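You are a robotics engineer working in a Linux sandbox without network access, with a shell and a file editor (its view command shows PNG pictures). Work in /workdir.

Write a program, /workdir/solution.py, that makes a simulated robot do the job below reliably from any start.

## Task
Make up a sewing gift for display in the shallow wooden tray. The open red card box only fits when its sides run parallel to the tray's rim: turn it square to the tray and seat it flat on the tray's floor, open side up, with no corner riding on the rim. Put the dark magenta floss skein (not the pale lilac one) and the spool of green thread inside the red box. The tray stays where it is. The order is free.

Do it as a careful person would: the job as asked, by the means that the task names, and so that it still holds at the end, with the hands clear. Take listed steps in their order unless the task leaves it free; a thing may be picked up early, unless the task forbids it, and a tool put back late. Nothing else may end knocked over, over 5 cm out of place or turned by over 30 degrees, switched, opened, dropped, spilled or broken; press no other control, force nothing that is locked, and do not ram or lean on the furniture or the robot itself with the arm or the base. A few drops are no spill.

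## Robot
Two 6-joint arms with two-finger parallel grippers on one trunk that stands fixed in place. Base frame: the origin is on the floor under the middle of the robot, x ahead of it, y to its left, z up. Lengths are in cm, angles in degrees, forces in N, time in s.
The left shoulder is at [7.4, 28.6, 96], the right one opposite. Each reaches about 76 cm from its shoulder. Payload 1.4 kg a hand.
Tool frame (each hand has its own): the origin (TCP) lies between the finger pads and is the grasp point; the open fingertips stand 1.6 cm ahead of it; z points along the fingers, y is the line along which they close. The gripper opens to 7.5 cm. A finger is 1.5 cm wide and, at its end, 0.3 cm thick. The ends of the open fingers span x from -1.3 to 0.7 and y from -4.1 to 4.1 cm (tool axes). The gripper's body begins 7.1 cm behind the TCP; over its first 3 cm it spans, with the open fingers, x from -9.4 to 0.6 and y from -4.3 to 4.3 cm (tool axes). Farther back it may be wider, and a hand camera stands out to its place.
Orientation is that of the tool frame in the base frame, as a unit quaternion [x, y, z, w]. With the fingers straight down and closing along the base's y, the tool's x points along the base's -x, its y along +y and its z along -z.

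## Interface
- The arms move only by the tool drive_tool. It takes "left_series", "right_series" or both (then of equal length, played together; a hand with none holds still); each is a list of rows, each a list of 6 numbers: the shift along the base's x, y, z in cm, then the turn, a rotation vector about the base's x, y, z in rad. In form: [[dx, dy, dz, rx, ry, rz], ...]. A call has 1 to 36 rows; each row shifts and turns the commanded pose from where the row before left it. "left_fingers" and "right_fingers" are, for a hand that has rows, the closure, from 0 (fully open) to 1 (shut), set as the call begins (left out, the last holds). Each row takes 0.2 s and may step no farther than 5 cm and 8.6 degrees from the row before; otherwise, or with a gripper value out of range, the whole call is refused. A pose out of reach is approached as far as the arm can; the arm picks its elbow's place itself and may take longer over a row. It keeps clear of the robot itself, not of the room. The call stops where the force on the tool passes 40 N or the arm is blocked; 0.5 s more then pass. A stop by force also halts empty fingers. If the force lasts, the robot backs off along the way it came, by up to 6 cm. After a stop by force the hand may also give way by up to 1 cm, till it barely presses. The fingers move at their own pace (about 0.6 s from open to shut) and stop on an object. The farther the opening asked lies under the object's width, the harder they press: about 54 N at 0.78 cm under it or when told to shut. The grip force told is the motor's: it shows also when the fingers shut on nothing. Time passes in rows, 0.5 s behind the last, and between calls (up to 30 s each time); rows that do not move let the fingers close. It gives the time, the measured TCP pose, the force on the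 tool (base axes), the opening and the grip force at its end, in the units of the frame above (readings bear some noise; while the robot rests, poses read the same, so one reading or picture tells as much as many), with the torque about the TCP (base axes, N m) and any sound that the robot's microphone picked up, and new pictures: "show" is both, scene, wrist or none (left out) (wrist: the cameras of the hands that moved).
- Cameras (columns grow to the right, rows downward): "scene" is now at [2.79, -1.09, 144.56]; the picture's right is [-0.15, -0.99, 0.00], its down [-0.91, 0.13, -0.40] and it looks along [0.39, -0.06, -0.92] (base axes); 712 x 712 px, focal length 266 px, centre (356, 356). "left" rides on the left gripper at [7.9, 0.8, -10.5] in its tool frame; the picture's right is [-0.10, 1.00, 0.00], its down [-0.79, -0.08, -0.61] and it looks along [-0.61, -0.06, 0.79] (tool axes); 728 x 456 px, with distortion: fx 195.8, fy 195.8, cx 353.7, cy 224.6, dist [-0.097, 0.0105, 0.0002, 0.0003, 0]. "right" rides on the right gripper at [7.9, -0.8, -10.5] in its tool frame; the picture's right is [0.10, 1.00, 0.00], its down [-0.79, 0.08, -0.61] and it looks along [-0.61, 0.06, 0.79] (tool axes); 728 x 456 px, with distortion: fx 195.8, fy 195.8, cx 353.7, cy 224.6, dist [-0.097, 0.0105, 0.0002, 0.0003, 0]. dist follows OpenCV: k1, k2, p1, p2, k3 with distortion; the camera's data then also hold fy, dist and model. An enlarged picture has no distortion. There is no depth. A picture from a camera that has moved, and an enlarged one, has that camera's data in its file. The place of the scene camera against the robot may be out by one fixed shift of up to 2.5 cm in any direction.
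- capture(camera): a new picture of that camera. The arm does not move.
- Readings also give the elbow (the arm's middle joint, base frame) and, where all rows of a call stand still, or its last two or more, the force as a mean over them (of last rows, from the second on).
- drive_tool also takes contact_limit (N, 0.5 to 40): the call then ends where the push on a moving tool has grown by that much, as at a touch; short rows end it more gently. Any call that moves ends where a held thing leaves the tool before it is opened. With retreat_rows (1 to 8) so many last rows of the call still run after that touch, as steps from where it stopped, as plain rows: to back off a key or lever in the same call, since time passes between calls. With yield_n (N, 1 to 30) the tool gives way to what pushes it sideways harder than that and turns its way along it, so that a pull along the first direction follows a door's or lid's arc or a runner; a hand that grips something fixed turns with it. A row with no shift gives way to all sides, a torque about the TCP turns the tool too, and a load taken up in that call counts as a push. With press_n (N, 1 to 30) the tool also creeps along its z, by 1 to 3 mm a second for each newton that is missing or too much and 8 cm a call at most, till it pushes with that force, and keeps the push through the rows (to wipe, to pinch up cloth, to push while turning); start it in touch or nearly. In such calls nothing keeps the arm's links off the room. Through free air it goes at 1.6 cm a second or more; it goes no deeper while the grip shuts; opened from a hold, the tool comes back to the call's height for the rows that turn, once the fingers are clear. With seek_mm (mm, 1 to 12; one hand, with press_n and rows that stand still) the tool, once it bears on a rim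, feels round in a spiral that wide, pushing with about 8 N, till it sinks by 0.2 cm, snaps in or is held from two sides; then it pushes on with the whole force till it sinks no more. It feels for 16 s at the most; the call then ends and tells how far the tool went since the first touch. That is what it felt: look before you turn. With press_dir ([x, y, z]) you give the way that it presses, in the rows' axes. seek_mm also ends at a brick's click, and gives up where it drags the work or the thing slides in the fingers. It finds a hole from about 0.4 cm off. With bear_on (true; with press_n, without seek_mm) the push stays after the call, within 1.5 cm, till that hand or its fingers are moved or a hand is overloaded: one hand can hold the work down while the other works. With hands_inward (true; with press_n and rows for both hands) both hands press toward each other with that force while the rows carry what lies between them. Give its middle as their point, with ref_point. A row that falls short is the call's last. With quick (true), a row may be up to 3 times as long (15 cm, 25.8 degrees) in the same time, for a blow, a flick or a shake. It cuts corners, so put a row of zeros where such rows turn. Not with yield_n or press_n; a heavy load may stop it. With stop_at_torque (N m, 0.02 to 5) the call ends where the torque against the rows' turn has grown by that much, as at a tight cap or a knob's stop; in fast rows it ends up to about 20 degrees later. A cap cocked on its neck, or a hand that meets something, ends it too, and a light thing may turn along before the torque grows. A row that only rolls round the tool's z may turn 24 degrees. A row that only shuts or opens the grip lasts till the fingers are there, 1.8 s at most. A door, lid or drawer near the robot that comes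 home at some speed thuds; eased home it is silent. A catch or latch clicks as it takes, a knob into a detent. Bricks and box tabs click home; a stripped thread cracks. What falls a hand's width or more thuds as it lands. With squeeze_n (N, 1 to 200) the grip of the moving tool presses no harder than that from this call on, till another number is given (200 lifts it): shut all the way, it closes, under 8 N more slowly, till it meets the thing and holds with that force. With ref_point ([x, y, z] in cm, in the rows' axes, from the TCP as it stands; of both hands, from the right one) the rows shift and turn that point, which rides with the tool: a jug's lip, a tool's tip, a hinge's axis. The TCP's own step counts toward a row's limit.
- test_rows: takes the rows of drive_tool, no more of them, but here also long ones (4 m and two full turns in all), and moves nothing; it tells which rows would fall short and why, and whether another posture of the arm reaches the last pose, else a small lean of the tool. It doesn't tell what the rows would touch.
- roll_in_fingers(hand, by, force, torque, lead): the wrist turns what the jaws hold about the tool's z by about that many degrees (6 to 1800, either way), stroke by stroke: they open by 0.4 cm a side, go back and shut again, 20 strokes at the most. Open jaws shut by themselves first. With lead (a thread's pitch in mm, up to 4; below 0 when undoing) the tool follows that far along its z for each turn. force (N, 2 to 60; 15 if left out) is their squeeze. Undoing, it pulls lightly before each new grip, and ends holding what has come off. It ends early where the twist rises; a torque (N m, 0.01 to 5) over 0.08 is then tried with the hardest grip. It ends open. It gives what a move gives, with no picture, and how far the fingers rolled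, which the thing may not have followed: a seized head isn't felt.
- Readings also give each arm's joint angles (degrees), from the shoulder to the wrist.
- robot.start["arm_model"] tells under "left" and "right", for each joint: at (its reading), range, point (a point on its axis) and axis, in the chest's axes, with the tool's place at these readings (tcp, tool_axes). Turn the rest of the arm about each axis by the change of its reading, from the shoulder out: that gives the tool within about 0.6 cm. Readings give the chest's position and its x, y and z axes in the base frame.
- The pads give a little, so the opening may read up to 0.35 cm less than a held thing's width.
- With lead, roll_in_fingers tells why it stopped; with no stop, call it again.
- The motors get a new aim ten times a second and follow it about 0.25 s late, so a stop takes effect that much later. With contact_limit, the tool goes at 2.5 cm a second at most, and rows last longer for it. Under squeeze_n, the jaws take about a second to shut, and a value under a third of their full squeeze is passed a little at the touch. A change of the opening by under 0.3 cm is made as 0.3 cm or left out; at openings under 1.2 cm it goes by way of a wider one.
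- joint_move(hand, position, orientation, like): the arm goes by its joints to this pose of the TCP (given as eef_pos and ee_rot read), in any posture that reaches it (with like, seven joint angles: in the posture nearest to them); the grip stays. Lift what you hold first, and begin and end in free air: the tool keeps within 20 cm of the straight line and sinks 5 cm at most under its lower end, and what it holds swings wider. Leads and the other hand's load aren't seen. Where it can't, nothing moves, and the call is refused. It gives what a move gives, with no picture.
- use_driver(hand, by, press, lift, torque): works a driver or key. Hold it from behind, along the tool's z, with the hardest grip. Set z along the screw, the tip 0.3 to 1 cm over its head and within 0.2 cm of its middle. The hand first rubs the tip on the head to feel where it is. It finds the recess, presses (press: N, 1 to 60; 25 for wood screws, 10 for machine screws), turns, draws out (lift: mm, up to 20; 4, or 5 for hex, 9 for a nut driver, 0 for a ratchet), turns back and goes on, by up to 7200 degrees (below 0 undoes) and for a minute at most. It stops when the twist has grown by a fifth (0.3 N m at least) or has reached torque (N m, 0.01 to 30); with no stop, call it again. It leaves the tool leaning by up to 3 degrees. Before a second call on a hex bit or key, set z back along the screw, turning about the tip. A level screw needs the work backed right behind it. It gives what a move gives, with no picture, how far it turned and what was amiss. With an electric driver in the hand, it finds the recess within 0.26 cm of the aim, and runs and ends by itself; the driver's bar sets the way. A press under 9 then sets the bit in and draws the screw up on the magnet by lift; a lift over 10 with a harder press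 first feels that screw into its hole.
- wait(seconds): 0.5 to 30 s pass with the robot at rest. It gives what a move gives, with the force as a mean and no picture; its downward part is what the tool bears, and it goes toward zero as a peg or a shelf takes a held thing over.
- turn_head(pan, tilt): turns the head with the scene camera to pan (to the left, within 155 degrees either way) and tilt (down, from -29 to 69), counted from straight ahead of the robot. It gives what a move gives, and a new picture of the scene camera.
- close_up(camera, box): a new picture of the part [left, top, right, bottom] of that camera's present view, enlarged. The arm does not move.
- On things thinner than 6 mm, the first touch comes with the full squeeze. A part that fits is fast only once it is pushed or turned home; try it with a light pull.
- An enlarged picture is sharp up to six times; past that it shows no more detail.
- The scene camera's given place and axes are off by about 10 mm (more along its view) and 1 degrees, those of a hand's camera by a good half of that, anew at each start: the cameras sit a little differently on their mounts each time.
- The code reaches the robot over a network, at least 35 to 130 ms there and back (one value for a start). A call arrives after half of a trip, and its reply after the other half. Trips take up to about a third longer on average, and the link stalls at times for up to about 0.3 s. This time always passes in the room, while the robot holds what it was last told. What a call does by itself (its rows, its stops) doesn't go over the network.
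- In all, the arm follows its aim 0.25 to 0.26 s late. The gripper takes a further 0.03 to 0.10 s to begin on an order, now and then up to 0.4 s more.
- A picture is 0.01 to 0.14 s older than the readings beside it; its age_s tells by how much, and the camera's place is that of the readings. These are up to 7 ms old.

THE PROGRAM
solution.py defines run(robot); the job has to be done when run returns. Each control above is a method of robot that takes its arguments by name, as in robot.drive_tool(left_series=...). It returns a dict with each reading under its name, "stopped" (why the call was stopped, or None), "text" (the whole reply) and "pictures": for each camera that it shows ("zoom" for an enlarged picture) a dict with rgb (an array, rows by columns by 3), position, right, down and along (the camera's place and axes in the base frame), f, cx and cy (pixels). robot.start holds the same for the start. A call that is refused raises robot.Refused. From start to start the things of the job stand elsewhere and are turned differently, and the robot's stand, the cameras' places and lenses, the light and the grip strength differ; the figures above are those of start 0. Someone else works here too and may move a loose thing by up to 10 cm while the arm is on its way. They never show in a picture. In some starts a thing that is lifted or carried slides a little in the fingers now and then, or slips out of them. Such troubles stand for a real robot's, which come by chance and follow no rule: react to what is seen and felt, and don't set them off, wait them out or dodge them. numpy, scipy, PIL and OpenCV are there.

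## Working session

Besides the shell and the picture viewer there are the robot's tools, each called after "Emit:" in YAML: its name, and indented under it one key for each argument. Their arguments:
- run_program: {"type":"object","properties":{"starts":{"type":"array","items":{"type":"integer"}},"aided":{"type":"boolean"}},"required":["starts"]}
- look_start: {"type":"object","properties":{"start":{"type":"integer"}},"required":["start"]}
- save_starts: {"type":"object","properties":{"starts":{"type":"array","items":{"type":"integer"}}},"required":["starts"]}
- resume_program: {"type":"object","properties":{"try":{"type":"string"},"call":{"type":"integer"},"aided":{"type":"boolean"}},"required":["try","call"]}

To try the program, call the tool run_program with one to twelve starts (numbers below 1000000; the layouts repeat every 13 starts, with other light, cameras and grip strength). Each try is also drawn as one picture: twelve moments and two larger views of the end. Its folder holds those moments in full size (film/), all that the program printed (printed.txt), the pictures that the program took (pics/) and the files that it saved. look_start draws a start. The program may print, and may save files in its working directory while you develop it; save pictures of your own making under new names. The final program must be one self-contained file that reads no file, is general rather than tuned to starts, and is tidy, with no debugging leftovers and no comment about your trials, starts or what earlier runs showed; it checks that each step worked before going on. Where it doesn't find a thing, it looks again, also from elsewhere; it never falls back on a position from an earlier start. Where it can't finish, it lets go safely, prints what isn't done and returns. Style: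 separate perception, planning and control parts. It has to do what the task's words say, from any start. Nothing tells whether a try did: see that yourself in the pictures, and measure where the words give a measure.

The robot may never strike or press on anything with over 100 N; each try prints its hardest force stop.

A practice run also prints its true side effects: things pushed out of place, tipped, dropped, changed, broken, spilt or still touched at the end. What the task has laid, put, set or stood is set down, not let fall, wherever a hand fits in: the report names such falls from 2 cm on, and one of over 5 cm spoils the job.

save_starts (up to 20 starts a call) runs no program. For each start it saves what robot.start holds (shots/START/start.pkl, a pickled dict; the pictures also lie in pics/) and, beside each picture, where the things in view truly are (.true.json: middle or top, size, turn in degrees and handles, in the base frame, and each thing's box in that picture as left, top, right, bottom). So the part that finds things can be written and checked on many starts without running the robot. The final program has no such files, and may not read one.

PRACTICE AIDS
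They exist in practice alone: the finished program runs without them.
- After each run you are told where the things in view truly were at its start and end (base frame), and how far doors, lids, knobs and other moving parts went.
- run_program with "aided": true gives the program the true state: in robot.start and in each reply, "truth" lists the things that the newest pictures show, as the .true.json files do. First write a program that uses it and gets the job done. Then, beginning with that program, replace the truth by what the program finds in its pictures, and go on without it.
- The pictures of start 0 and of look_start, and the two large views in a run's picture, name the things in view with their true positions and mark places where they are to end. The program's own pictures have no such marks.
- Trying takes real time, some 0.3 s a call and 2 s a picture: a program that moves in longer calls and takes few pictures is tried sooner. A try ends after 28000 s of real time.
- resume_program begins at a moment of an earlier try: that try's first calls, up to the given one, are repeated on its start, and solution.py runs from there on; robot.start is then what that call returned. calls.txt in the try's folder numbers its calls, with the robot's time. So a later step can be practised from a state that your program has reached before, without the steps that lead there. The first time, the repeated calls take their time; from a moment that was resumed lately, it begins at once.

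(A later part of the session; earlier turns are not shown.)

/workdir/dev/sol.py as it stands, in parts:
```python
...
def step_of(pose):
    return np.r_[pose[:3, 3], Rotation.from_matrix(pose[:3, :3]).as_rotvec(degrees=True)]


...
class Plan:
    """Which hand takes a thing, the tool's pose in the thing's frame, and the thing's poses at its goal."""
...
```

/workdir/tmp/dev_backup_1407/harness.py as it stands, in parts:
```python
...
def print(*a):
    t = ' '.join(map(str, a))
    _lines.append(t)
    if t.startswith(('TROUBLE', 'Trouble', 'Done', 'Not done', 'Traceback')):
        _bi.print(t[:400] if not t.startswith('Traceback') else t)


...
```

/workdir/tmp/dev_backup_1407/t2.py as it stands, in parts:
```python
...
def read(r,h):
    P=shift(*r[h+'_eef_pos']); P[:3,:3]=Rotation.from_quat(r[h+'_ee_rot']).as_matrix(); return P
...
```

```bash
cd /workdir; cat dev/p1_base.py dev/p2_fit.py
```

```text
"""Make up a sewing gift: seat the red card box in the wooden tray, then lay the
magenta skein and stand the spool of green thread in it.

Lengths are in cm and angles in degrees; a pose is a 4 x 4 matrix. The file has
four parts: geometry, perception, planning and control.
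"""
from collections import Counter
from contextlib import suppress
from copy import copy
from dataclasses import dataclass, field, replace
from functools import cached_property
from itertools import product

import cv2
import numpy as np
from scipy import ndimage
from scipy.optimize import least_squares
from scipy.spatial import cKDTree
from scipy.spatial.transform import Rotation

# The things. Each has its origin in the middle of its foot, x along its length.
BOX = np.array([15.0, 13.0, 3.5])
BOX_WALL = 0.15
TRAY = np.array([19.0, 15.0, 2.2])
TRAY_WALL, TRAY_FLOOR = 0.8, 0.3
RIM_WIDTH, RIM_HEIGHT, RIM_CREASE = 0.53, 2.1, 0.45  # as the rounded rim looks
SPOOL_HEIGHT, SPOOL_RADIUS, FLANGE = 4.3, 1.42, 0.2
THREAD_RADIUS, THREAD_END = 1.23, 0.65
SKEIN_LENGTH, SKEIN_WIDTH, SKEIN_HEIGHT = 16.3, 1.3, 0.9
SKEIN_TAIL = 2.2  # how far its loose tail hangs down if it rolls over in the fingers
SKEIN_LABEL = (-3.7, -2.9, -2.1)  # places along x that lie on its white label
SKEIN_GRIPS = (-6, -5, -4, -3, -2, -1, 0, 4, 5, 6)  # and places that are clear of its loose tail

MAGENTA_DEPTH = 1.5  # the least ratio of red and blue to green in the dark skein

# The part of the bench that is searched: x from, to and y from, to.
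WORK_AREA = np.array([[28.0, 76.0], [-56.0, 56.0]])

# The gripper, in its tool frame.
FULL_OPENING = 7.5
FINGER_END = np.array([0.05, 0.0, 1.42])    # middle of the edge that ends a finger
FINGER_CORNER = np.array([0.65, 0.17, 0.85])  # as the hand camera sees it; y counts from the pad
HAND_CAMERA = np.array([8.5, 0.0, -11.2])
FRICTION = np.array([0.15, 0.7, 0.25, 0.12, 0.28, 0.15])  # how far each joint trails its command
TRUNK_FRONT = 24.0  # the hand camera stays ahead of this x while the hand is low

# How the things are handled.
OPENINGS = {"box": (3.6, 1.3), "skein": (3.8, 2.6), "spool": (6.0, 4.2)}  # to take a thing, and to leave it
LEAST_WIDTH = {"box": -1.0, "skein": 0.08, "spool": 1.0}  # the opening while a thing is held
SQUEEZE = {"box": 200, "skein": 25, "spool": 25}  # N
HEADROOM = {"box": 2.6, "skein": 0.9, "spool": 1.4}  # under a carried thing; a wide one dips as the wrist bends
GUARD = 20.0      # N of push that end a move near the things
BOX_BITE = 2.0    # how deep the fingers reach down the box's wall
SPOOL_BITE = 1.2  # how far above the spool's foot they end
SKEIN_BITES = (1.0, 0.5)  # how far under a skein that is propped up they may end
SKEIN_SNUG = 1.3  # the opening at which they feel for the bench a second time
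VANTAGE = 21.0    # how far above a thing the hand gets an overview of it
HOVER = 6.0       # how far above a grip the hand stops to look
TIPPING = 9.0     # the box's slant as it enters the tray
DIAGONAL = 39.8   # the skein's angle to the box's length
HEAD_TILT = 55.0
GOES = 5          # how often the robot sets about one thing
STILL = [0.0] * 6

TASKS = {"box": "the red box is not seated in the tray",
         "skein": "the magenta skein is not in the box",
         "spool": "the spool of green thread is not in the box"}


class Trouble(Exception):
    """A step did not go as planned."""


# ----------------------------------------------------------------------------
# Geometry
# ----------------------------------------------------------------------------

def shift(x=0.0, y=0.0, z=0.0):
    pose = np.eye(4)
    pose[:3, 3] = x, y, z
    return pose


def turn(x=0.0, y=0.0, z=0.0):
    """The pose turned by the rotation vector (x, y, z)."""
    pose = np.eye(4)
    pose[:3, :3] = Rotation.from_rotvec([x, y, z], degrees=True).as_matrix()
    return pose


def nudge(step):
    """The pose for a shift (first three numbers) and a turn (last three)."""
    return shift(*step[:3]) @ turn(*step[3:])


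def step_of(pose):
    return np.r_[pose[:3, 3], Rotation.from_matrix(pose[:3, :3]).as_rotvec(degrees=True)]


def raised(pose, height):
    return shift(z=height) @ pose


def inverse(pose):
    return np.linalg.inv(pose)


def carry(pose, points):
    return np.asarray(points, float) @ pose[:3, :3].T + pose[:3, 3]


def unit(vectors):
    return vectors / np.maximum(np.linalg.norm(vectors, axis=-1, keepdims=True), 1e-9)


def heading(pose):
    return np.degrees(np.arctan2(pose[1, 0], pose[0, 0]))


def lean(pose):
    return np.degrees(np.arccos(np.clip(pose[2, 2], -1, 1)))


def wrap(angle, period=360.0):
    return (angle + period / 2) % period - period / 2


def level(pose, height):
    """The pose stood upright at this height."""
    return shift(pose[0, 3], pose[1, 3], height) @ turn(z=heading(pose))


def is_lying(pose):
    return abs(pose[2, 2]) < 0.7


def corners(size):
    """The eight corners of a block that stands on its origin."""
    return np.array(list(product((-0.5, 0.5), (-0.5, 0.5), (0.0, 1.0)))) * size


def sides(size, heights):
    """Points round a rectangle at each of the heights."""
    loop = np.array([[-1, -1], [1, -1], [1, 1], [-1, 1], [-1, -1]]) * size[:2] / 2
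    points = np.concatenate([np.linspace(a, b, 60) for a, b in zip(loop, loop[1:])])
    return np.array([[*point, height] for point, height in product(points, heights)])


# Points on each thing, for keeping clear of it; they lie so close that no finger passes between them.
SURFACES = {
    "tray": sides(TRAY - TRAY_WALL, np.linspace(0.4, TRAY[2], 7)),
    "box": sides(BOX, np.linspace(0.5, BOX[2], 11)),
    "skein": sides(np.array([SKEIN_LENGTH, SKEIN_WIDTH]), SKEIN_HEIGHT * np.array([0.4, 0.9])),
    "spool": np.array([[SPOOL_RADIUS * np.cos(angle), SPOOL_RADIUS * np.sin(angle), height]
                       for angle in np.radians(range(0, 360, 20)) for height in np.linspace(0, SPOOL_HEIGHT, 5)]),
}


# ----------------------------------------------------------------------------
# Perception: pictures
# ----------------------------------------------------------------------------

class View:
    """A picture with its lens and the camera's pose, both as the robot told it and as it is best known."""

    def __init__(self, picture):
        self.rgb = np.asarray(picture["rgb"], np.float32)
        self.focal = np.array([picture["f"], picture.get("fy", picture["f"])], float)
        self.centre = np.array([picture["cx"], picture["cy"]], float) - 0.5
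        self.dist = np.asarray(picture.get("dist", np.zeros(5)), float)
        self.size = np.array(self.rgb.shape[1::-1])
        axes = np.column_stack([picture[axis] for axis in ("right", "down", "along")])
        self.told = shift(*picture["position"])
        self.told[:3, :3] = Rotation.from_matrix(axes).as_matrix()
        self.pose = self.told

    def project(self, points):
        """Pixels of points given in the camera's frame."""
        depth = np.maximum(points[..., 2], 0.3)
        x, y = points[..., 0] / depth, points[..., 1] / depth
        k1, k2, p1, p2, k3 = self.dist
        r2 = x * x + y * y
        gain = 1 + r2 * (k1 + r2 * (k2 + r2 * k3))
        bent = np.stack([x * gain + 2 * p1 * x * y + p2 * (r2 + 2 * x * x),
                         y * gain + p1 * (r2 + 2 * y * y) + 2 * p2 * x * y], -1)
        return bent * self.focal + self.centre

    def pixels(self, points):
        """Pixels of points given in the world."""
        return self.project(carry(inverse(self.pose), points))

    def rays(self, pixels):
        """Directions of pixels in the camera's frame, with a depth of one."""
        flat = ((np.asarray(pixels, float) - self.centre) / self.focal).reshape(-1, 1, 2)
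        stop = (cv2.TERM_CRITERIA_COUNT, 30, 0)
        flat = cv2.undistortPointsIter(flat, np.eye(3), self.dist, None, None, stop)[:, 0]
        return np.column_stack([flat, np.ones(len(flat))])

    def on_plane(self, pixels, height):
        """Where the pixels' rays meet the level plane at this height."""
        rays = self.rays(pixels) @ self.pose[:3, :3].T
        reach = (height - self.pose[2, 3]) / np.minimum(rays[:, 2], -1e-3)
        return self.pose[:3, 3] + rays * reach[:, None]

    def shows(self, pixels, margin=2):
        return np.all((pixels >= margin) & (pixels < self.size - 1 - margin), axis=-1)

    @cached_property
    def smooth(self):
        return cv2.GaussianBlur(self.rgb, (0, 0), 0.7)

    @cached_property
    def colours(self):
        """Masks of the colours that tell the things apart."""
        r, g, b = np.moveaxis(self.smooth + 4, -1, 0)
        most, least = np.maximum(np.maximum(r, g), b), np.minimum(np.minimum(r, g), b)
        masks = {
            "red": (r > 1.55 * g) & (b > 0.9 * g) & (r > 1.35 * b),
            "magenta": (r > 1.25 * g) & (b > 1.45 * g) & (b > 0.85 * r) & (b > 60),
            "green": (g > 1.25 * r) & (g > 1.2 * b),
            "grey": (most < 1.25 * least) & (most > 70),
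            "black": (most < 1.3 * least + 4) & (most < 105),
            "wood": (r > 0.95 * g) & (g > 1.1 * b) & (r < 1.7 * g),
        }
        return {name: mask.astype(np.float32) for name, mask in masks.items()}


def sample(image, pixels):
    """The image's values at pixels of any shape."""
    rows = pixels.reshape(len(pixels), -1, 2).astype(np.float32)
    values = cv2.remap(image, rows[..., 0], rows[..., 1], cv2.INTER_LINEAR,
                       borderMode=cv2.BORDER_REPLICATE)
    return values.reshape(pixels.shape[:-1] + image.shape[2:])


# ----------------------------------------------------------------------------
# Perception: outlines of the things, as seen from an eye in the thing's frame
# ----------------------------------------------------------------------------

@dataclass
class Outline:
    """Short pieces of edge: their middles, half spans and ways out of the thing."""
    points: np.ndarray
    spans: np.ndarray
    outward: np.ndarray
    colour: np.ndarray

    def __getitem__(self, chosen):
        return Outline(*(part[chosen] for part in vars(self).values()))

    @staticmethod
    def join(outlines):
        return Outline(*(np.concatenate(parts) for parts in zip(*(vars(o).values() for o in outlines))))

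    @staticmethod
    def along(path, outward, colour):
        """The pieces between the successive points of a path."""
        points = (path[1:] + path[:-1]) / 2
        return Outline(points, (path[1:] - path[:-1]) / 2,
                       np.broadcast_to(outward, points.shape), np.full(len(points), colour))

    @staticmethod
    def straight(start, end, outward, colour, piece, trim=0.25):
        start, end = np.array(start, float), np.array(end, float)
        length, way = np.linalg.norm(end - start), unit(end - start)
        path = np.linspace(start + trim * way, end - trim * way, max(3, round(length / piece)) + 1)
        return Outline.along(path, outward, colour)


def hidden(points, eye, blocks):
    """Which points lie behind one of the blocks, each given by two corners."""
    rays = eye - points
    rays = np.where(np.abs(rays) < 1e-6, 1e-6, rays)
    result = np.zeros(len(points), bool)
    for low, high in blocks:
        a, b = (np.array(low) - points) / rays, (np.array(high) - points) / rays
        enter, leave = np.minimum(a, b).max(1), np.maximum(a, b).min(1)
        result |= (leave > np.maximum(enter, 0)) & (enter < 1)
    return result


def walls(size, thickness, inset=0.0):
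    """The four walls of an open box as blocks, each given by two corners."""
    blocks = []
    for k, side in product((0, 1), (-1, 1)):
        ends = np.array([-size / 2 + inset, size / 2 - inset])
        ends[:, k] = side * (size[k] / 2 - thickness + inset), side * (size[k] / 2 - inset)
        ends[:, 2] = 0, size[2] - inset
        blocks.append((ends.min(0), ends.max(0)))
    return blocks


def behind(outline_of, pose, blocks):
    """The outline less what the blocks hide; `pose` is the thing's pose among the blocks."""
    def visible(eye):
        outline = outline_of(eye)
        return outline[~hidden(carry(pose, outline.points), carry(pose, eye), blocks)]
    return visible


def box_outline(eye):
    """The box's silhouette, and both sides of the lit top of each wall turned to the eye.

    The outer side, the lip, shows in most light; the inner one, the brink, only against shade.
    """
    middle, axes, edges = np.array([0, 0, BOX[2] / 2]), np.eye(3), []
    for k, a, b in product(range(3), (-1, 1), (-1, 1)):
        first, second = a * axes[(k + 1) % 3], b * axes[(k + 2) % 3]
        out = first + second
        point, half = middle + out * BOX / 2, axes[k] * BOX / 2
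        seen = [(eye - point) @ face > 0 for face in (first, second)]
        if seen[0] != seen[1]:
            edges.append(Outline.straight(point - half, point + half, out, "red", 0.7))
        elif all(seen) and out[2] > 0 and (eye - point) @ (out * [1, 1, 0]) > 3:
            for line, colour in ((point, "lip"), (point - BOX_WALL * out * [1, 1, 0], "brink")):
                edges.append(Outline.straight(line - half, line + half, -axes[2], colour, 0.7))
    return Outline.join(edges)


def tray_outline(eye):
    """The two top edges of each bar of the rim, and the foot of each face turned to the eye."""
    up, edges = np.array([0.0, 0.0, 1.0]), []
    for k, side in product((0, 1), (-1, 1)):
        out = side * np.eye(3)[k]
        half = np.eye(3)[1 - k] * (TRAY[1 - k] / 2 - TRAY_WALL)
        for face, place, low in ((out, out * TRAY / 2, 0.05), (-out, out * (TRAY / 2 - RIM_WIDTH), RIM_CREASE)):
            foot, brow = place + up * low, place + up * RIM_HEIGHT
            facing = unit(eye - brow) @ face
            edges.append(Outline.straight(brow - half, brow + half, face - up * (facing > 0), "wood", 1.2))
            if facing > 0.15:
                edges.append(Outline.straight(foot - half, foot + half, face, "wood", 1.2))
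    outline = Outline.join(edges)
    return outline[~hidden(outline.points, eye, walls(TRAY * [1, 1, 0] + up * RIM_HEIGHT, RIM_WIDTH, 0.1))]


def spool_outline(eye):
    """The border of the thread, and the back of the flange that is turned to the eye."""
    toward = unit(np.array([eye[0], eye[1], 0.0]))
    across, up = np.array([-toward[1], toward[0], 0.0]), np.array([0.0, 0.0, 1.0])
    away = max(np.hypot(eye[0], eye[1]), SPOOL_RADIUS + 0.01)
    near, far = (SPOOL_HEIGHT, 0.0) if eye[2] > SPOOL_HEIGHT / 2 else (0.0, SPOOL_HEIGHT)
    inward, cosine, edges = np.sign(far - near), THREAD_RADIUS / away, []
    for side in (-1, 1):
        normal = toward * cosine + side * across * np.sqrt(1 - cosine ** 2)
        line = normal * THREAD_RADIUS
        edges.append(Outline.straight(line + up * (near + inward * 1.9), line + up * (far - inward * 0.7),
                                      normal, "green", 0.3, trim=0))
    for radius, height, first, last, way, colour in (
            (SPOOL_RADIUS, near, 100, 260, -inward, "grey"),
            (SPOOL_RADIUS, near + inward * FLANGE, -42, 42, -inward, "green"),
            (THREAD_RADIUS, far - inward * THREAD_END, -65, 65, inward, "green")):
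        angles = np.radians(np.linspace(first, last, 11))[:, None]
        ring = np.cos(angles) * toward + np.sin(angles) * across
        edges.append(Outline.along(ring * radius + up * height, way * up, colour))
    return Outline.join(edges)


# ----------------------------------------------------------------------------
# Perception: fitting an outline to a picture
# ----------------------------------------------------------------------------

# The colours which show that something else stands before an edge.
COVERS = {"wood": ["black", "red", "magenta"], **dict.fromkeys(["red", "lip", "brink"], ["black", "green"])}


@dataclass
class Fit:
    """A pose, how many pieces of outline the picture bears out, and their share of those in sight."""
    pose: np.ndarray
    matched: int
    share: float

    def good(self, matched, share=0.6):
        return self.matched >= matched and self.share >= share


def lay_out(view, outline, pose):
    """The pieces that fall into the picture, with their pixels and outward normals there."""
    points = carry(pose, outline.points)
    pixels = view.project(points)
    spans = view.project(carry(pose, outline.points + outline.spans)) - pixels
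    normals = unit(spans[:, ::-1] * [1, -1])
    outward = view.project(carry(pose, outline.points + 0.05 * outline.outward)) - pixels
    normals *= np.where(np.sum(normals * outward, 1) < 0, -1, 1)[:, None]
    keep = view.shows(pixels, 4) & (points[:, 2] > 1)
    return outline[keep], pixels[keep], spans[keep], normals[keep]


def edge_strengths(view, outline, pixels, spans, normals, offsets):
    """How much each offset across each piece looks like its edge, and where something covers it."""
    across = pixels[:, None] + offsets[None, :, None] * normals[:, None]
    grid = across[:, :, None] + np.linspace(-0.9, 0.9, 7)[:, None] * spans[:, None, None]
    profile = sample(view.smooth, grid).mean(2) + 25
    slope = np.gradient(profile, offsets, axis=1) / ndimage.gaussian_filter1d(profile, 10, axis=1)
    grey = slope.mean(2, keepdims=True)
    strength = np.linalg.norm(grey + 3 * (slope - grey), axis=2)
    inside, outside = across - 2.5 * normals[:, None], across + 2.5 * normals[:, None]
    covered, masks = np.zeros(strength.shape, bool), view.colours
    for colour in np.unique(outline.colour):
        rows = outline.colour == colour
        if colour == "lip":
            gate = sample(masks["red"], outside[rows]) * (grey[rows, :, 0] < 0)
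        elif colour == "brink":
            gate = sample(masks["red"], inside[rows]) * (grey[rows, :, 0] > 0)
        elif colour == "wood":
            gate = sample(masks["wood"], inside[rows])
        else:
            gate = sample(masks[colour], inside[rows]) * (1 - sample(masks[colour], outside[rows]))
        strength[rows] *= gate > 0.3
        for cover in COVERS.get(colour, ()):
            covered[rows] |= sample(masks[cover], inside[rows]) + sample(masks[cover], outside[rows]) > 0.5
    covered |= ~view.shows(across)
    return np.where(covered, 0, strength), covered


def match_edges(view, outline, pixels, spans, normals, search):
    """For each piece the offset of its likeliest edge, a weight, and whether it ought to show."""
    offsets = np.arange(-search - 1, search + 1.01, 0.5)
    strength, covered = edge_strengths(view, outline, pixels, spans, normals, offsets)
    before, middle, after = strength[:, :-2], strength[:, 1:-1], strength[:, 2:]
    peak = (middle >= before) & (middle > after) & (before > 0) & (after > 0)
    score = peak * middle * np.exp(-0.5 * (offsets[1:-1] / search) ** 2)
    rows, best = np.arange(len(score)), score.argmax(1)
    a, b, c = before[rows, best], middle[rows, best], after[rows, best]
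    offset = offsets[1:-1][best] + 0.25 * np.clip((a - c) / np.minimum(a - 2 * b + c, -1e-6), -1, 1)
    weight = np.clip((score[rows, best] - 0.02) / 0.08, 0, 1)
    return offset, weight, ~covered[:, len(offsets) // 2] & (outline.colour != "brink")


def slopes(function):
    """The change of a function of a pose step, per cm and per degree."""
    base = function(np.zeros(6))
    return np.column_stack([(function(0.01 * step) - base) / 0.01 for step in np.eye(6)])


def likeliest_pose(view, outline_of, guess, doubt):
    """Of many poses scattered round the guess, the one with the most edge under its outline.

    This settles which is which among faint edges that run side by side.
    """
    pose = inverse(view.pose) @ guess
    laid = lay_out(view, outline_of(inverse(pose)[:3, 3]), pose)
    outline, pixels, _, normals = laid
    if len(pixels) < 6:
        return guess
    slope = slopes(lambda step: np.sum(view.project(carry(pose @ nudge(step), outline.points)) * normals, 1))
    reach = np.clip(3 * np.linalg.norm(slope * doubt, axis=1).max(), 4, 60)
    offsets = np.arange(-reach, reach, 0.5)
    strength = edge_strengths(view, *laid, offsets)[0]
    strength = np.pad(np.sqrt(np.maximum(strength, 0.015)), ((0, 0), (1, 1)))
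    dice, steps = np.random.default_rng(0), np.zeros((1, 6))
    for scatter, slack in ((1.0, 5), (0.4, 5), (0.25, 3), (0.15, 3), (0.08, 1), (0.04, 1)):
        steps = np.vstack([steps, dice.choice(steps, 6000) + scatter * dice.normal(size=(6000, 6))])
        places = np.clip(np.round(2 * ((steps * doubt) @ slope.T + reach)).astype(int) + 1, 0, len(offsets) + 1)
        score = ndimage.maximum_filter1d(strength, slack, axis=1)[np.arange(len(pixels)), places].sum(1)
        steps = steps[np.argsort(0.15 * np.sum(steps ** 2, 1) - score)[:round(250 * scatter)]]
    return guess @ nudge(steps[0] * doubt)


def fit_outline(view, outline_of, guess, doubt, search=None):
    """Move a thing from its guessed pose in the world till its outline lies on the picture's edges.

    `doubt` is how far off the guess may be along and about the thing's own axes, and
    `search` how many pixels to each side plain edges are first looked for; without
    it, the fit begins at the likeliest pose.
    """
    start = guess if search else likeliest_pose(view, outline_of, guess, np.asarray(doubt))
    pose, guess, search = inverse(view.pose) @ start, inverse(view.pose) @ guess, search or 2.5
    stiffness = np.diag(1 / np.square(doubt))
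    for reach in [*np.geomspace(search, 2.5, 2 + round(np.log2(search))), 2]:
        laid = lay_out(view, outline_of(inverse(pose)[:3, 3]), pose)
        outline, pixels, _, normals = laid
        if len(pixels) < 6:
            return Fit(view.pose @ guess, 0, 0.0)
        offset, weight, plain = match_edges(view, *laid, reach)
        edge = pixels + offset[:, None] * normals

        def miss(step):
            return np.sum((view.project(carry(pose @ nudge(step), outline.points)) - edge) * normals, 1)

        slope = slopes(miss)
        for width in np.geomspace(reach, max(0.6, reach / 5), 4):
            error = miss(np.zeros(6))
            pull = slope.T * (weight / (1 + (error / width) ** 2) ** 2 / max(1.0, reach / 3) ** 2)
            drift = step_of(inverse(guess) @ pose)
            pose = pose @ nudge(np.linalg.solve(pull @ slope + stiffness, -pull @ error - stiffness @ drift))
    allowed = max(1.0, 0.07 * view.focal[0] / np.linalg.norm(pose[:3, 3]))
    good = (np.abs(miss(np.zeros(6))) < allowed) & (weight > 0.1)
    return Fit(view.pose @ pose, int(good.sum()), float(good.sum() / max((plain | good).sum(), 1)))


def best_fit(fits):
    return max(fits, key=lambda fit: fit.matched * fit.share, default=Fit(np.eye(4), 0, 0.0))
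```

```bash
cd /workdir; cat dev/p3_find.py dev/p4_arm.py
```

```text
# ----------------------------------------------------------------------------
# Perception: finding the things
# ----------------------------------------------------------------------------

def blobs(mask, least):
    """The pixels of each patch of a mask that has at least so many, largest first."""
    count, labels, stats, _ = cv2.connectedComponentsWithStats((mask > 0.5).astype(np.uint8))
    large = sorted((k for k in range(1, count) if stats[k, 4] >= least), key=lambda k: -stats[k, 4])
    return [np.argwhere(labels == k)[:, ::-1] for k in large]


def in_work_area(points):
    """Whether points of the bench lie where a hand could get at them."""
    (near, far), (right, left) = WORK_AREA
    x, y = points[..., 0], points[..., 1]
    return (x > near) & (x < far) & (y > right) & (y < left)


def red_patches(view, least):
    """The pixels of the large red patches, largest first; a skein that lies across one does not part it."""
    red = cv2.morphologyEx(view.colours["red"], cv2.MORPH_OPEN, np.ones((3, 3)))
    joined = blobs(cv2.dilate(red + view.colours["magenta"], np.ones((3, 3))), least)
    patches = [patch[red[patch[:, 1], patch[:, 0]] > 0] for patch in joined]
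    return sorted((patch for patch in patches if len(patch) >= least), key=len, reverse=True)


def guess_box(view):
    """A rough pose of the box: the one whose corners span the same as the largest red patch on the bench."""
    angles = np.radians(np.arange(0, 360, 10))
    ways = np.stack([np.cos(angles), np.sin(angles)])
    for patch in red_patches(view, 400):
        depth = view.focal[0] * np.sqrt(BOX[0] * BOX[1] / len(patch))
        middle = carry(view.pose, view.rays(patch.mean(0))[0] * depth) - [0, 0, BOX[2] / 2]
        if not in_work_area(middle):
            continue
        extent = (patch @ ways).max(0) + 0.5

        def miss(step):
            span = (view.pixels(carry(shift(*middle) @ nudge(step), corners(BOX))) @ ways).max(0)
            return np.r_[span - extent, step[3:5] / 2]

        results = [least_squares(miss, [0, 0, 0, 0, 0, angle], max_nfev=25) for angle in range(-60, 91, 45)]
        return shift(*middle) @ nudge(min(results, key=lambda result: result.cost).x)
    return None


def visible_box(box, tray):
    """The box's outline, less what the tray's rim hides."""
    return behind(box_outline, inverse(tray) @ box, walls(TRAY + [0, 0, 0.15], TRAY_WALL))


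def visible_tray(tray, box):
    """The tray's outline, less what the box hides."""
    return behind(tray_outline, inverse(box) @ tray, [corners(BOX + [0.3, 0.3, 0.15])[[0, -1]]])


def fit_box(view, guess, doubt, search, tray=None):
    return fit_outline(view, box_outline if tray is None else visible_box(guess, tray), guess, doubt, search)


def track_box(view, guess, tray=None):
    """The fit of the held box. With few edges in sight, it has slid only if that fits clearly better."""
    near = fit_box(view, guess, [0.7, 1, 1, 8, 4, 3], 25, tray)
    if near.good(80, 0.8):
        return near
    best = fit_box(view, guess, [0.03, 0.03, 0.03, 0.2, 0.2, 0.2], 3, tray)
    for fit in (near, fit_box(view, guess, [2, 3, 3, 25, 10, 10], 60, tray)):
        if fit.matched > 1.15 * best.matched + 2:
            best = fit
    return best


def fit_tray(view, guess, doubt, search, box):
    return fit_outline(view, visible_tray(guess, box), guess, doubt, search)


def rim_score(shade, wood, size, scale):
    """For each pixel of a plan view, how much an upright rectangle round it looks like a wooden rim."""
    score = 1.0
    for k in (0, 1):
        length = round((size[1 - k] - 2 * TRAY_WALL) * scale)
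        window = (length // 2, 1) if k == 0 else (1, length // 2)
        edge = cv2.blur(np.roll(shade, 1, k) - np.roll(shade, -1, k), window)
        edge = cv2.blur(np.minimum(np.sqrt(cv2.transform(edge * edge, np.ones((1, 3)))), 0.4), window)
        rim = cv2.blur(cv2.blur(wood, window), window)
        for side in (-1, 1):
            outer, middle, inner = (round(side * scale * (size[k] / 2 - part * RIM_WIDTH)) for part in (0.1, 0.5, 0.9))
            score = score * (np.roll(edge, outer, k) + np.roll(edge, inner, k)) * np.roll(rim, middle, k) ** 2
    return score


def guess_trays(view, bench, count=3):
    """Likely poses of the tray, from plan views at the rim's height turned every way."""
    scale, half = 5.0, np.linalg.norm(np.diff(WORK_AREA)) / 2
    steps = np.arange(-half, half, 1 / scale)
    grid = np.stack(np.meshgrid(steps, steps, 0.0, indexing="ij"), -1)[:, :, 0]
    points = grid + [*WORK_AREA.mean(1), bench + RIM_HEIGHT]
    pixels = view.pixels(points)
    shade = np.log(sample(view.smooth, pixels) + 25)
    layers = (3 * shade - 2 * shade.mean(2, keepdims=True), sample(view.colours["wood"], pixels),
              in_work_area(points).astype(np.float32))
    found = []
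    for angle in np.arange(0, 90, 2.5):
        turning = cv2.getRotationMatrix2D((half * scale, half * scale), -angle, 1)
        shade, wood, area = (cv2.warpAffine(layer, turning, (len(steps),) * 2) for layer in layers)
        for quarter in (0, 1):
            score = area * rim_score(shade, wood, TRAY[[quarter, 1 - quarter]], scale)
            best = np.unravel_index(score.argmax(), score.shape)
            pose = shift(*WORK_AREA.mean(1), bench) @ turn(z=angle) @ shift(*grid[best]) @ turn(z=90 * quarter)
            found.append((score[best], pose))
    poses = []
    for _, pose in sorted(found, key=lambda item: -item[0]):
        if all(np.linalg.norm(pose[:2, 3] - other[:2, 3]) > 1.5
               or abs(wrap(heading(pose) - heading(other), 180)) > 8 for other in poses):
            poses.append(pose)
    return poses[:count]


def guess_spools(view, bench):
    """Where green patches of the thread's size are."""
    places = []
    for patch in blobs(view.colours["green"], 12):
        points = view.on_plane(patch, bench + SPOOL_RADIUS)
        place = points.mean(0)
        if in_work_area(place) and 0.9 < np.linalg.norm(points - place, axis=1).max() < 5:
            places.append(place)
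    return places


def lying_spool(middle, angle):
    return shift(*middle) @ turn(z=angle) @ turn(y=90) @ shift(z=-SPOOL_HEIGHT / 2)


def fit_spool(view, place, floor):
    """Fit the spool near a place, standing on the floor's height or else lying on it."""
    pixel = view.pixels(place)[None]
    search = 1.0 * view.focal[0] / np.linalg.norm(place - view.pose[:3, 3])
    foot = shift(*view.on_plane(pixel, floor + 1.3)[0, :2], floor)
    standing = fit_outline(view, spool_outline, foot, [2, 2, 0.2, 1, 1, 0.1], search)
    if standing.good(28, 0.7):
        return standing
    middle = view.on_plane(pixel, floor + SPOOL_RADIUS)[0]
    lying = [fit_outline(view, spool_outline, lying_spool(middle, angle), [0.2, 2, 2, 20, 2, 0.1], search)
             for angle in range(0, 180, 20)]
    return best_fit([standing, *lying])


def magenta_pixels(view):
    mask = cv2.morphologyEx(view.colours["magenta"], cv2.MORPH_OPEN, np.ones((2, 2)), anchor=(0, 0))
    return np.concatenate([np.zeros((0, 2), int), *blobs(mask, 6)])


def strand(points):
    """The two ends of a level row of points, and the share of the points that lie in the row."""
    near = np.ones(len(points), bool)
    for width in (2.0, 1.2, 1.0):
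        middle = points[near].mean(0)
        way = np.linalg.svd(points[near] - middle, full_matrices=False)[2][0]
        across = np.abs((points - middle)[:, :2] @ [-way[1], way[0]])
        near = across <= max(width, np.percentile(across, 30))
    return middle + np.outer(np.percentile((points[near] - middle) @ way, [0.2, 99.8]), way), near.mean()


def skein_between(first, second):
    """The skein's pose with its axis from one point to another."""
    way = second - first
    angles = np.degrees([np.arctan2(way[1], way[0]), np.arcsin(unit(way)[2])])
    return shift(*(first + second) / 2) @ turn(z=angles[0]) @ turn(y=-angles[1]) @ shift(z=-SKEIN_HEIGHT / 2)


def rest_skein(scene):
    """The lowest pose of the skein that passes over all rims and lies in line with its sightings."""
    ((eye, ends), *others), best = scene.sightings, None
    tops = scene.surface(["tray", "box"])
    for rises in product(np.arange(0, 9, 0.4), repeat=2):
        points = ends + (eye - ends) * (np.array(rises) / (eye - ends)[:, 2])[:, None]
        pose, length = skein_between(*points), np.linalg.norm(points[1] - points[0])
        x, y, z = carry(inverse(pose), tops).T
        depth = z[(np.abs(x) < length / 2 - 0.5) & (np.abs(y) < 0.4)].max(initial=0)
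        misses = [np.linalg.norm(np.cross(point - other, unit(seen - other)), axis=1).min()
                  for point, (other, seen) in product(points, others)]
        cost = sum(rises) + 20 * depth + 1.5 * np.sum(np.square(misses)) + 2 * max(length - SKEIN_LENGTH - 0.5, 0)
        if best is None or cost < best[0]:
            best = cost, pose
    return best[1]


def orient_skein(view, pose):
    """Of the skein's two senses, the one that has its white label in the right place."""
    def whiteness(pose):
        label = carry(pose, [[x, 0, SKEIN_HEIGHT / 2] for x in SKEIN_LABEL])
        return sample(view.smooth, view.pixels(label)).min(1).sum()

    return max(pose, pose @ turn(z=180), key=whiteness)


def find_skein(view, scene):
    """The pose of the long row of deep magenta in the work area, or None; pale lilac is passed over."""
    pixels = magenta_pixels(view)
    if len(pixels) < 30:
        return None
    points = view.on_plane(pixels, scene.bench + SKEIN_HEIGHT / 2)
    near = in_work_area(points)
    points, colours = points[near], view.smooth[pixels[near, 1], pixels[near, 0]]
    cells = np.round(2 * (points[:, :2] - WORK_AREA[:, 0])).astype(int)
    grid = np.zeros(cells.max(0, initial=0) + 1, bool)
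    grid[tuple(cells.T)] = True
    groups = ndimage.label(ndimage.maximum_filter(grid, 10))[0][tuple(cells.T)]
    for group in np.argsort(-np.bincount(groups))[:3]:
        chosen = groups == group
        if chosen.sum() >= 30 and np.median(colours[chosen] @ [0.5, -MAGENTA_DEPTH, 0.5]) > 0:
            ends, straight = strand(points[chosen])
            if 0.6 < np.linalg.norm(ends[1] - ends[0]) / SKEIN_LENGTH < 1.5 and straight > 0.8:
                scene.sightings.append((view.pose[:3, 3], ends))
                return orient_skein(view, rest_skein(scene))
    return None


def track_skein(view, guess):
    """The skein's pose in the plane of a guess, or None.

    Its place along its length is told by the end nearer to the camera, if that end is in the picture.
    """
    pixels = magenta_pixels(view)
    if len(pixels) < 40:
        return None
    local = copy(view)
    local.pose = inverse(guess) @ view.pose
    points = local.on_plane(pixels, SKEIN_HEIGHT / 2)
    points = points[(np.abs(points[:, 0]) < SKEIN_LENGTH / 2 + 4) & (np.abs(points[:, 1]) < 3.5)]
    if len(points) < 40:
        return None
    ends = strand(points)[0]
    ends = ends[np.argsort(ends[:, 0])]
    length, pose = np.linalg.norm(ends[1] - ends[0]), skein_between(*ends)
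    if length < 4:
        return None
    toward = np.sign(carry(inverse(pose), local.pose[:3, 3])[0])
    in_sight = view.shows(view.pixels(carry(guess, [0.55 * toward * SKEIN_LENGTH, 0, 0])))
    return guess @ pose @ shift(toward * (length - SKEIN_LENGTH) / 2 if in_sight else inverse(pose)[0, 3])


def find_spool(view, scene):
    """The pose of the spool of green thread, or None."""
    fit = best_fit([fit_spool(view, place, scene.floor(place)) for place in guess_spools(view, scene.bench)[:3]])
    return fit.pose if fit.good(18, 0.45) else None


def track_spool(view, guess):
    """The pose of the spool that rests near a guess in the same attitude, or None."""
    middle = carry(guess, [0, 0, SPOOL_HEIGHT / 2])
    ways = [(place - middle)[:2] for place in guess_spools(view, middle[2] - SPOOL_HEIGHT / 2)]
    doubt = [0.2, 1, 1, 10, 0.1, 0.1] if is_lying(guess) else [1, 1, 0.3, 0.1, 0.1, 0.1]
    fit = best_fit([fit_outline(view, spool_outline, shift(*way) @ guess, doubt, 16)
                    for way in [np.zeros(2), *ways] if np.linalg.norm(way) < 5])
    return fit.pose if fit.good(12, 0.35) else None


def camera_from_fingers(views, camera, opening):
    """The hand camera's pose in the tool frame, put right by where it sees the fingertips, or None.

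    The views have different backgrounds, so the fingers are what is dark in all of them.
    """
    light = np.max([view.smooth for view in views], axis=(0, 3)).astype(np.uint8)
    mask = cv2.threshold(light, 0, 1, cv2.THRESH_BINARY_INV | cv2.THRESH_OTSU)[1]
    fingers = blobs(cv2.morphologyEx(mask, cv2.MORPH_OPEN, np.ones((3, 3))), 3000)
    if len(fingers) != 2:
        return None
    tips = []
    for finger in fingers:
        rays = views[0].rays(finger) @ camera[:3, :3].T
        rise = np.arctan2(rays[:, 2], -rays[:, 0])
        tip = unit(rays[rise > rise.max() - 0.004]).mean(0)
        tips.append(tip / np.hypot(tip[0], tip[2]))
    first, second = sorted(tips, key=lambda tip: tip[1])
    distance = (opening + 2 * FINGER_CORNER[1]) / (second[1] - first[1])
    better = camera.copy()
    better[:3, 3] = FINGER_CORNER * [1, 0, 1] - distance * (first + second) / 2
    askew = distance * np.linalg.norm((second - first)[[0, 2]])
    return better if askew < 0.25 and np.linalg.norm(better[:3, 3] - camera[:3, 3]) < 3.5 else None


# ----------------------------------------------------------------------------
# Perception: the whole scene
# ----------------------------------------------------------------------------

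@dataclass
class Scene:
    """The bench's height, the turn that levelled the camera, and the poses of the things that were found."""
    bench: float
    levelling: np.ndarray
    poses: dict
    sightings: list = field(default_factory=list)  # of the skein: an eye, and points in line with the two ends

    def within(self, name, points, margin=0.0):
        """Whether all the points lie over the tray or the box."""
        local = carry(inverse(self.poses[name]), points)
        return bool(np.all(np.abs(local[..., :2]) < {"tray": TRAY, "box": BOX}[name][:2] / 2 + margin))

    def floor(self, point):
        """The height of what a thing stands on at this point."""
        if self.within("box", point):
            return self.poses["box"][2, 3] + BOX_WALL
        return self.bench + TRAY_FLOOR * self.within("tray", point)

    def surface(self, names):
        """Points on those of the named things that were found."""
        found = [carry(self.poses[name], SURFACES[name]) for name in names if name in self.poses]
        return np.vstack([np.zeros((0, 3)), *found])

    def by_rim(self, name):
        """Whether the thing lies so near the tray's rim or the box's walls that it may rest on them."""
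        rims = cKDTree(self.surface(["tray", "box"])[:, :2])
        return rims.query(self.surface([name])[:, :2])[0].min() < 2.0

    def propped(self, name):
        """Whether the thing is a skein that rests on a rim, with air under its middle."""
        middle = self.poses[name][:3, 3]
        return name == "skein" and middle[2] > self.floor(middle) + 0.5

    def in_box(self, name):
        """Whether the skein or the spool lies between the box's walls and down on its floor."""
        if name not in self.poses:
            return False
        axis = {"skein": [[x, 0, SKEIN_HEIGHT / 2] for x in (-0.4 * SKEIN_LENGTH, 0.4 * SKEIN_LENGTH)],
                "spool": [[0, 0, SPOOL_HEIGHT / 2]]}[name]
        points = carry(self.poses[name], axis)
        heights = carry(inverse(self.poses["box"]), points)[:, 2]
        return self.within("box", points) and heights.max() < {"skein": 2.0, "spool": BOX[2]}[name]

    def seated(self, slack=0.65):
        """Whether the box is square within the tray's rim, with no corner higher than `slack` over the floor."""
        box = inverse(self.poses["tray"]) @ self.poses["box"]
        foot = corners(BOX * [1, 1, 0])
        return (box[2, 2] > 0 and carry(box, foot)[:, 2].max() < TRAY_FLOOR + slack
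                and self.within("tray", carry(self.poses["box"], foot), -0.1))

    def unfinished(self):
        """The things that are not in their place, in the order in which to take them."""
        loose = [name for name in ("skein", "spool") if not self.in_box(name)]
        if self.seated():
            return loose
        in_tray = [name for name in loose if name in self.poses and self.within("tray", self.poses[name][:3, 3], 1)]
        return in_tray + ["box"] + [name for name in loose if name not in in_tray]


def find_box(plain, zoom):
    """A first fit of the box, with the enlarged view that it was made in; None if it does not show."""
    guess = guess_box(plain)
    if guess is None:
        return None, None
    view = zoom(plain, guess[:3, 3], 16)
    fit = fit_box(view, guess, [5, 5, 5, 8, 8, 10], 30)
    return (fit.pose if fit.good(25, 0.25) else None), view


def settle_box(view, box, tray):
    """The box's best fit by a known tray, whose rim and shadow can mislead a first fit."""
    eye, top = carry(inverse(tray), [view.pose[:3, 3], carry(box, [0, 0, BOX[2]])])
    top += (eye - top) * (TRAY_FLOOR + BOX[2] - top[2]) / (eye - top)[2]
    flat = tray @ shift(*top) @ turn(z=heading(inverse(tray) @ box)) @ shift(z=-BOX[2])
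    fits = [fit_box(view, guess, [0.4, 0.4, 0.5, 1.5, 1.5, 1.5], None, tray) for guess in (box, flat)]
    fits.append(fit_box(view, box, [5, 5, 5, 8, 8, 10], 30, tray))
    return fit_box(view, best_fit(fits).pose, [2, 2, 2, 4, 4, 4], 3, tray)


def find_tray(view, box, last, doubt):
    """A rough pose of the tray: under the box, at or near its place in the last scene, or wherever a rim shows."""
    def fits(guesses):
        return [fit_tray(view, guess, [1, 1, *doubt, 4], 4, box) for guess in guesses]

    bench = last.bench if last else box[2, 3]
    fit = best_fit(fits([level(box, bench)] + ([last.poses["tray"]] if last else [])))
    if not fit.good(50, 0.75):
        fit = best_fit([fit, *fits(guess_trays(view, bench))])
    if last and not fit.good(40, 0.7):
        pushed = [last.poses["tray"] @ shift(x, y) for x, y in product((-4, 0, 4), repeat=2)]
        fit = best_fit([fit, *(fit_tray(view, guess, [2, 2, *doubt, 15], None, box) for guess in pushed)])
    return fit.pose if fit.good(30, 0.5) else None


def find_loose(view, scene):
    """Add to the scene what it lacks of the skein and the spool, as far as the view shows them."""
    for name, find in (("skein", find_skein), ("spool", find_spool)):
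        pose = None if name in scene.poses else find(view, scene)
        if pose is not None:
            scene.poses[name] = pose


def find_box_and_tray(plain, zoom, last):
    """The poses of the box and the tray and a view of the whole work area, or None.

    `zoom(plain, point, reach)` gives an enlarged view of what lies round a point.
    """
    box, near_box = find_box(plain, zoom)
    if box is None:
        return None
    doubt = [0.1, 0.2, 0.2] if last else [0.7, 1.5, 1.5]
    wide = zoom(plain, np.r_[WORK_AREA.mean(1), box[2, 3]], 56)
    guess = find_tray(wide, box, last, doubt)
    if guess is None:
        return None
    near_tray = near_box if np.linalg.norm((guess - box)[:2, 3]) < 3 else zoom(plain, guess[:3, 3], 16)
    tray = fit_tray(near_tray, guess, [0.5, 0.5, *doubt, 2], None, box)
    box = settle_box(near_box, box, tray.pose)
    return (box.pose, tray.pose, wide) if tray.good(30, 0.5) and box.good(35, 0.6) else None


def find_bench(plain, zoom):
    """A first scene, or None. The camera's pose is only roughly known, so it is turned till the bench is level."""
    found = find_box_and_tray(plain, zoom, None)
    if found is None:
        return None
    box, tray, _ = found
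    on_bench = lean(inverse(tray) @ box) < 3 and np.linalg.norm((box - tray)[:2, 3]) > BOX[1]
    ground = box if on_bench else tray
    pivot = shift(*ground[:3, 3])
    levelling = pivot @ turn(*np.degrees(np.cross(ground[:3, 2], [0, 0, 1]))) @ inverse(pivot)
    return Scene(ground[2, 3], levelling, {"tray": level(tray, ground[2, 3])})


def survey(plain, zoom, last=None):
    """The scene as a camera shows it, or None; the bench is taken over from a last survey from the same spot."""
    last = last or find_bench(plain, zoom)
    if last is None:
        return None
    plain.pose = last.levelling @ plain.pose
    found = find_box_and_tray(plain, zoom, last)
    if found is None:
        return None
    box, tray, wide = found
    scene = Scene(last.bench, last.levelling, {"tray": level(tray, last.bench), "box": box})
    find_loose(wide, scene)
    return scene


# ----------------------------------------------------------------------------
# Planning: the arm
# ----------------------------------------------------------------------------

def tool_pose(point, facing=0.0, tilt=0.0, roll=0.0):
    """The tool pointing down, its camera looking along `facing`, its fingers tilted that way."""
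    return shift(*point) @ turn(z=facing) @ turn(x=roll) @ turn(y=180 - tilt)


def row(before, after):
    """The row that takes the tool from one pose to another."""
    return [*(after - before)[:3, 3], *np.radians(step_of(after @ inverse(before))[3:])]


class Arm:
    """Kinematics of an arm: a swivel, three hinges in one plane, a wrist yaw and a roll."""

    def __init__(self, model, chest):
        used = [i for i, axis in enumerate(model["axis"]) if np.any(axis)]
        self.points = np.array(model["point"])[used] + chest
        self.axes = unit(np.array(model["axis"])[used])
        self.limits = np.array(model["range"])[used] - np.array(model["at"])[used, None]
        self.home = shift(*(np.array(model["tcp"]) + chest))
        self.home[:3, :3] = Rotation.from_matrix(np.transpose(model["tool_axes"])).as_matrix()
        points, axes = self.points, self.axes
        along = np.linalg.lstsq(np.column_stack([axes[4], -axes[5]]), points[5] - points[4], rcond=None)[0]
        wrist = points[4] + along[0] * axes[4]
        self.wrist = carry(inverse(self.home), wrist)
        self.shoulder = np.linalg.norm((points[1] - points[0])[:2])
        self.links = np.linalg.norm([points[2] - points[1], points[3] - points[2], wrist - points[3]], axis=1)
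        side = axes[1] * np.sign(np.cross(wrist - points[0], axes[1])[2])
        self.signs = np.sign([axes[0, 2], axes[1] @ side, axes[2] @ side, axes[3] @ side,
                              axes[4] @ np.cross(self.home[:3, 2], side), axes[5] @ self.home[:3, 2]])
        self.at_home = self.solve(self.home)[0]

    def solve(self, poses):
        """The six angles of tool poses, and how much more the elbow could stretch."""
        upper, fore, last = self.links
        wrist = poses[..., :3, :3] @ self.wrist + poses[..., :3, 3]
        x, y = wrist[..., 0] - self.points[0, 0], wrist[..., 1] - self.points[0, 1]
        swivel = np.arctan2(y, x)
        side = np.stack([-np.sin(swivel), np.cos(swivel), 0 * swivel], -1)
        tool_x, tool_y, tool_z = (poses[..., :3, k] for k in range(3))
        dip = np.arctan2(-tool_z[..., 2], tool_z[..., 0] * np.cos(swivel) + tool_z[..., 1] * np.sin(swivel))
        out = np.hypot(x, y) - self.shoulder - last * np.cos(dip)
        up = wrist[..., 2] - self.points[1, 2] + last * np.sin(dip)
        span = np.hypot(out, up)
        elbow = np.arccos(np.clip((span ** 2 - upper ** 2 - fore ** 2) / (2 * upper * fore), -1, 1))
        lift = -np.arctan2(up, out) - np.arctan2(fore * np.sin(elbow), upper + fore * np.cos(elbow))
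        yaw = np.arcsin(np.clip(np.sum(tool_z * side, -1), -1, 1))
        roll = np.arctan2(np.sum(tool_x * side, -1), np.sum(tool_y * side, -1))
        return np.degrees(np.stack([swivel, lift, elbow, dip - lift - elbow, yaw, roll], -1)), upper + fore - span

    def room(self, poses):
        """How far tool poses are within reach and clear of the trunk, in cm; four degrees of a joint count as one."""
        angles, stretch = self.solve(poses)
        joints = self.signs * (angles - self.at_home)
        spare = np.minimum(joints - self.limits[:, 0], self.limits[:, 1] - joints).min(-1)
        ahead = poses[..., 0, :3] @ HAND_CAMERA + poses[..., 0, 3] - TRUNK_FRONT
        return np.minimum(np.minimum(stretch, spare / 4), ahead)

    def roll(self, poses):
        """The last joint's turn at tool poses."""
        angles = self.solve(poses)[0][..., 5].reshape(-1, 1)
        turns = np.tile(np.eye(4), (len(angles), 1, 1))
        turns[:, :3, :3] = Rotation.from_rotvec(angles * [0, 0, 1], degrees=True).as_matrix()
        return turns.reshape(poses.shape)

    def turned(self, pose, turns):
        """The tool's pose after small turns of the joints."""
        slope = slopes(lambda step: self.solve(pose @ nudge(step))[0])
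        return pose @ nudge(np.linalg.lstsq(slope, turns, rcond=None)[0])

    def swivel(self, point):
        return np.degrees(np.arctan2(*(point[:2] - self.points[0, :2])[::-1]))

    def facing(self, pose):
        """The way that the tool faces, counted so that the wrist can turn from any one to any other."""
        swivel = self.swivel(pose[:3, 3])
        return swivel + wrap(heading(pose @ turn(z=90)) - 90 - swivel)

    def path(self, start, end, pace):
        """Tool poses that ease from one pose to another, about `pace` cm apart."""
        first, last = self.facing(start), self.facing(end)
        slant = turn(z=-first) @ shift(*-start[:3, 3]) @ start
        change = step_of(turn(z=-last) @ end @ inverse(slant))[3:]
        way = end[:3, 3] - start[:3, 3]
        angle = abs(last - first) + np.linalg.norm(change)
        count = max(2, int(np.ceil(max(np.linalg.norm(way) / pace, angle / min(5, 3 * pace)))))
        parts = np.linspace(0, 1, count + 1)
        return np.array([shift(*(start[:3, 3] + part * way)) @ turn(z=first + part * (last - first))
                         @ turn(*(part * change)) @ slant for part in parts ** 2 * (3 - 2 * parts)])
```

```bash
cd /workdir; time python3 dev/t36.py
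cat > dev/stop.py <<'EOF'


# ---- practice: every thing has to go by a stop ----
_plan_direct, _first = plan_direct, {}


def plan_direct(name, scene, hands):
    place = scene.poses[name][:2, 3]
    if 'done' + name not in _first and np.linalg.norm(_first.setdefault(name, place) - place) < 3:
        return Plan(None, None, None, np.inf)
    return _plan_direct(name, scene, hands)


_set_aside = set_aside


def set_aside(name, plan, scene):
    _bi.print('set aside', name, plan.hand.name, step_of(scene.poses[name]).round(1), '->', step_of(plan.goal).round(1))
    _set_aside(name, plan, scene)
    _first['done' + name] = True
EOF
cat dev/sol.py dev/harness.py dev/stop.py > solution.py; python3 -c "import ast;ast.parse(open('/workdir/solution.py').read())"
```

```text
76 70 2.6
011_start40 spool rr cost 0.8 1.6 t 1.9 DIFF grip [  0.  -1.   0. -23.  -9. -39.] goal [-3.  9.  0.  0.  0.  0.] room 12.1 5.3 -> 14.0 4.7
011_start44 spool rr cost 0.0 0.0 t 0.6 DIFF grip [ 0. -0.  0. -0. -0. -0.] goal [-0.  0.  0.  0.  0. -0.] room 4.9 5.6 -> 4.9 5.4
011_start46 spool rr cost 0.0 0.0 t 1.1 DIFF grip [ 0.  0.  0.  0. -0. -0.] goal [ 0.  0.  0.  0. -0. -0.] room 3.4 5.0 -> 3.4 4.9
011_start47 spool rr cost 0.0 0.0 t 1.4 DIFF grip [-0. -0.  0.  0. -0.  0.] goal [0. 0. 0. 0. 0. 0.] room 6.4 5.3 -> 6.4 5.1
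012_start57 spool ll cost 0.2 0.2 t 1.6 DIFF grip [ 0.  0.  0. -0. -0. -0.] goal [ 0. -0. -0. -0.  0. 15.] room 4.6 10.3 -> 4.6 11.1
012_start62 spool rr cost 0.2 0.2 t 0.7 DIFF grip [-0. -0. -0.  0.  0.  0.] goal [ 0.  0.  0. -0.  0.  0.] room 4.2 5.0 -> 4.2 4.8
real	0m50.791s
user	1m32.235s
sys	0m1.669s
```

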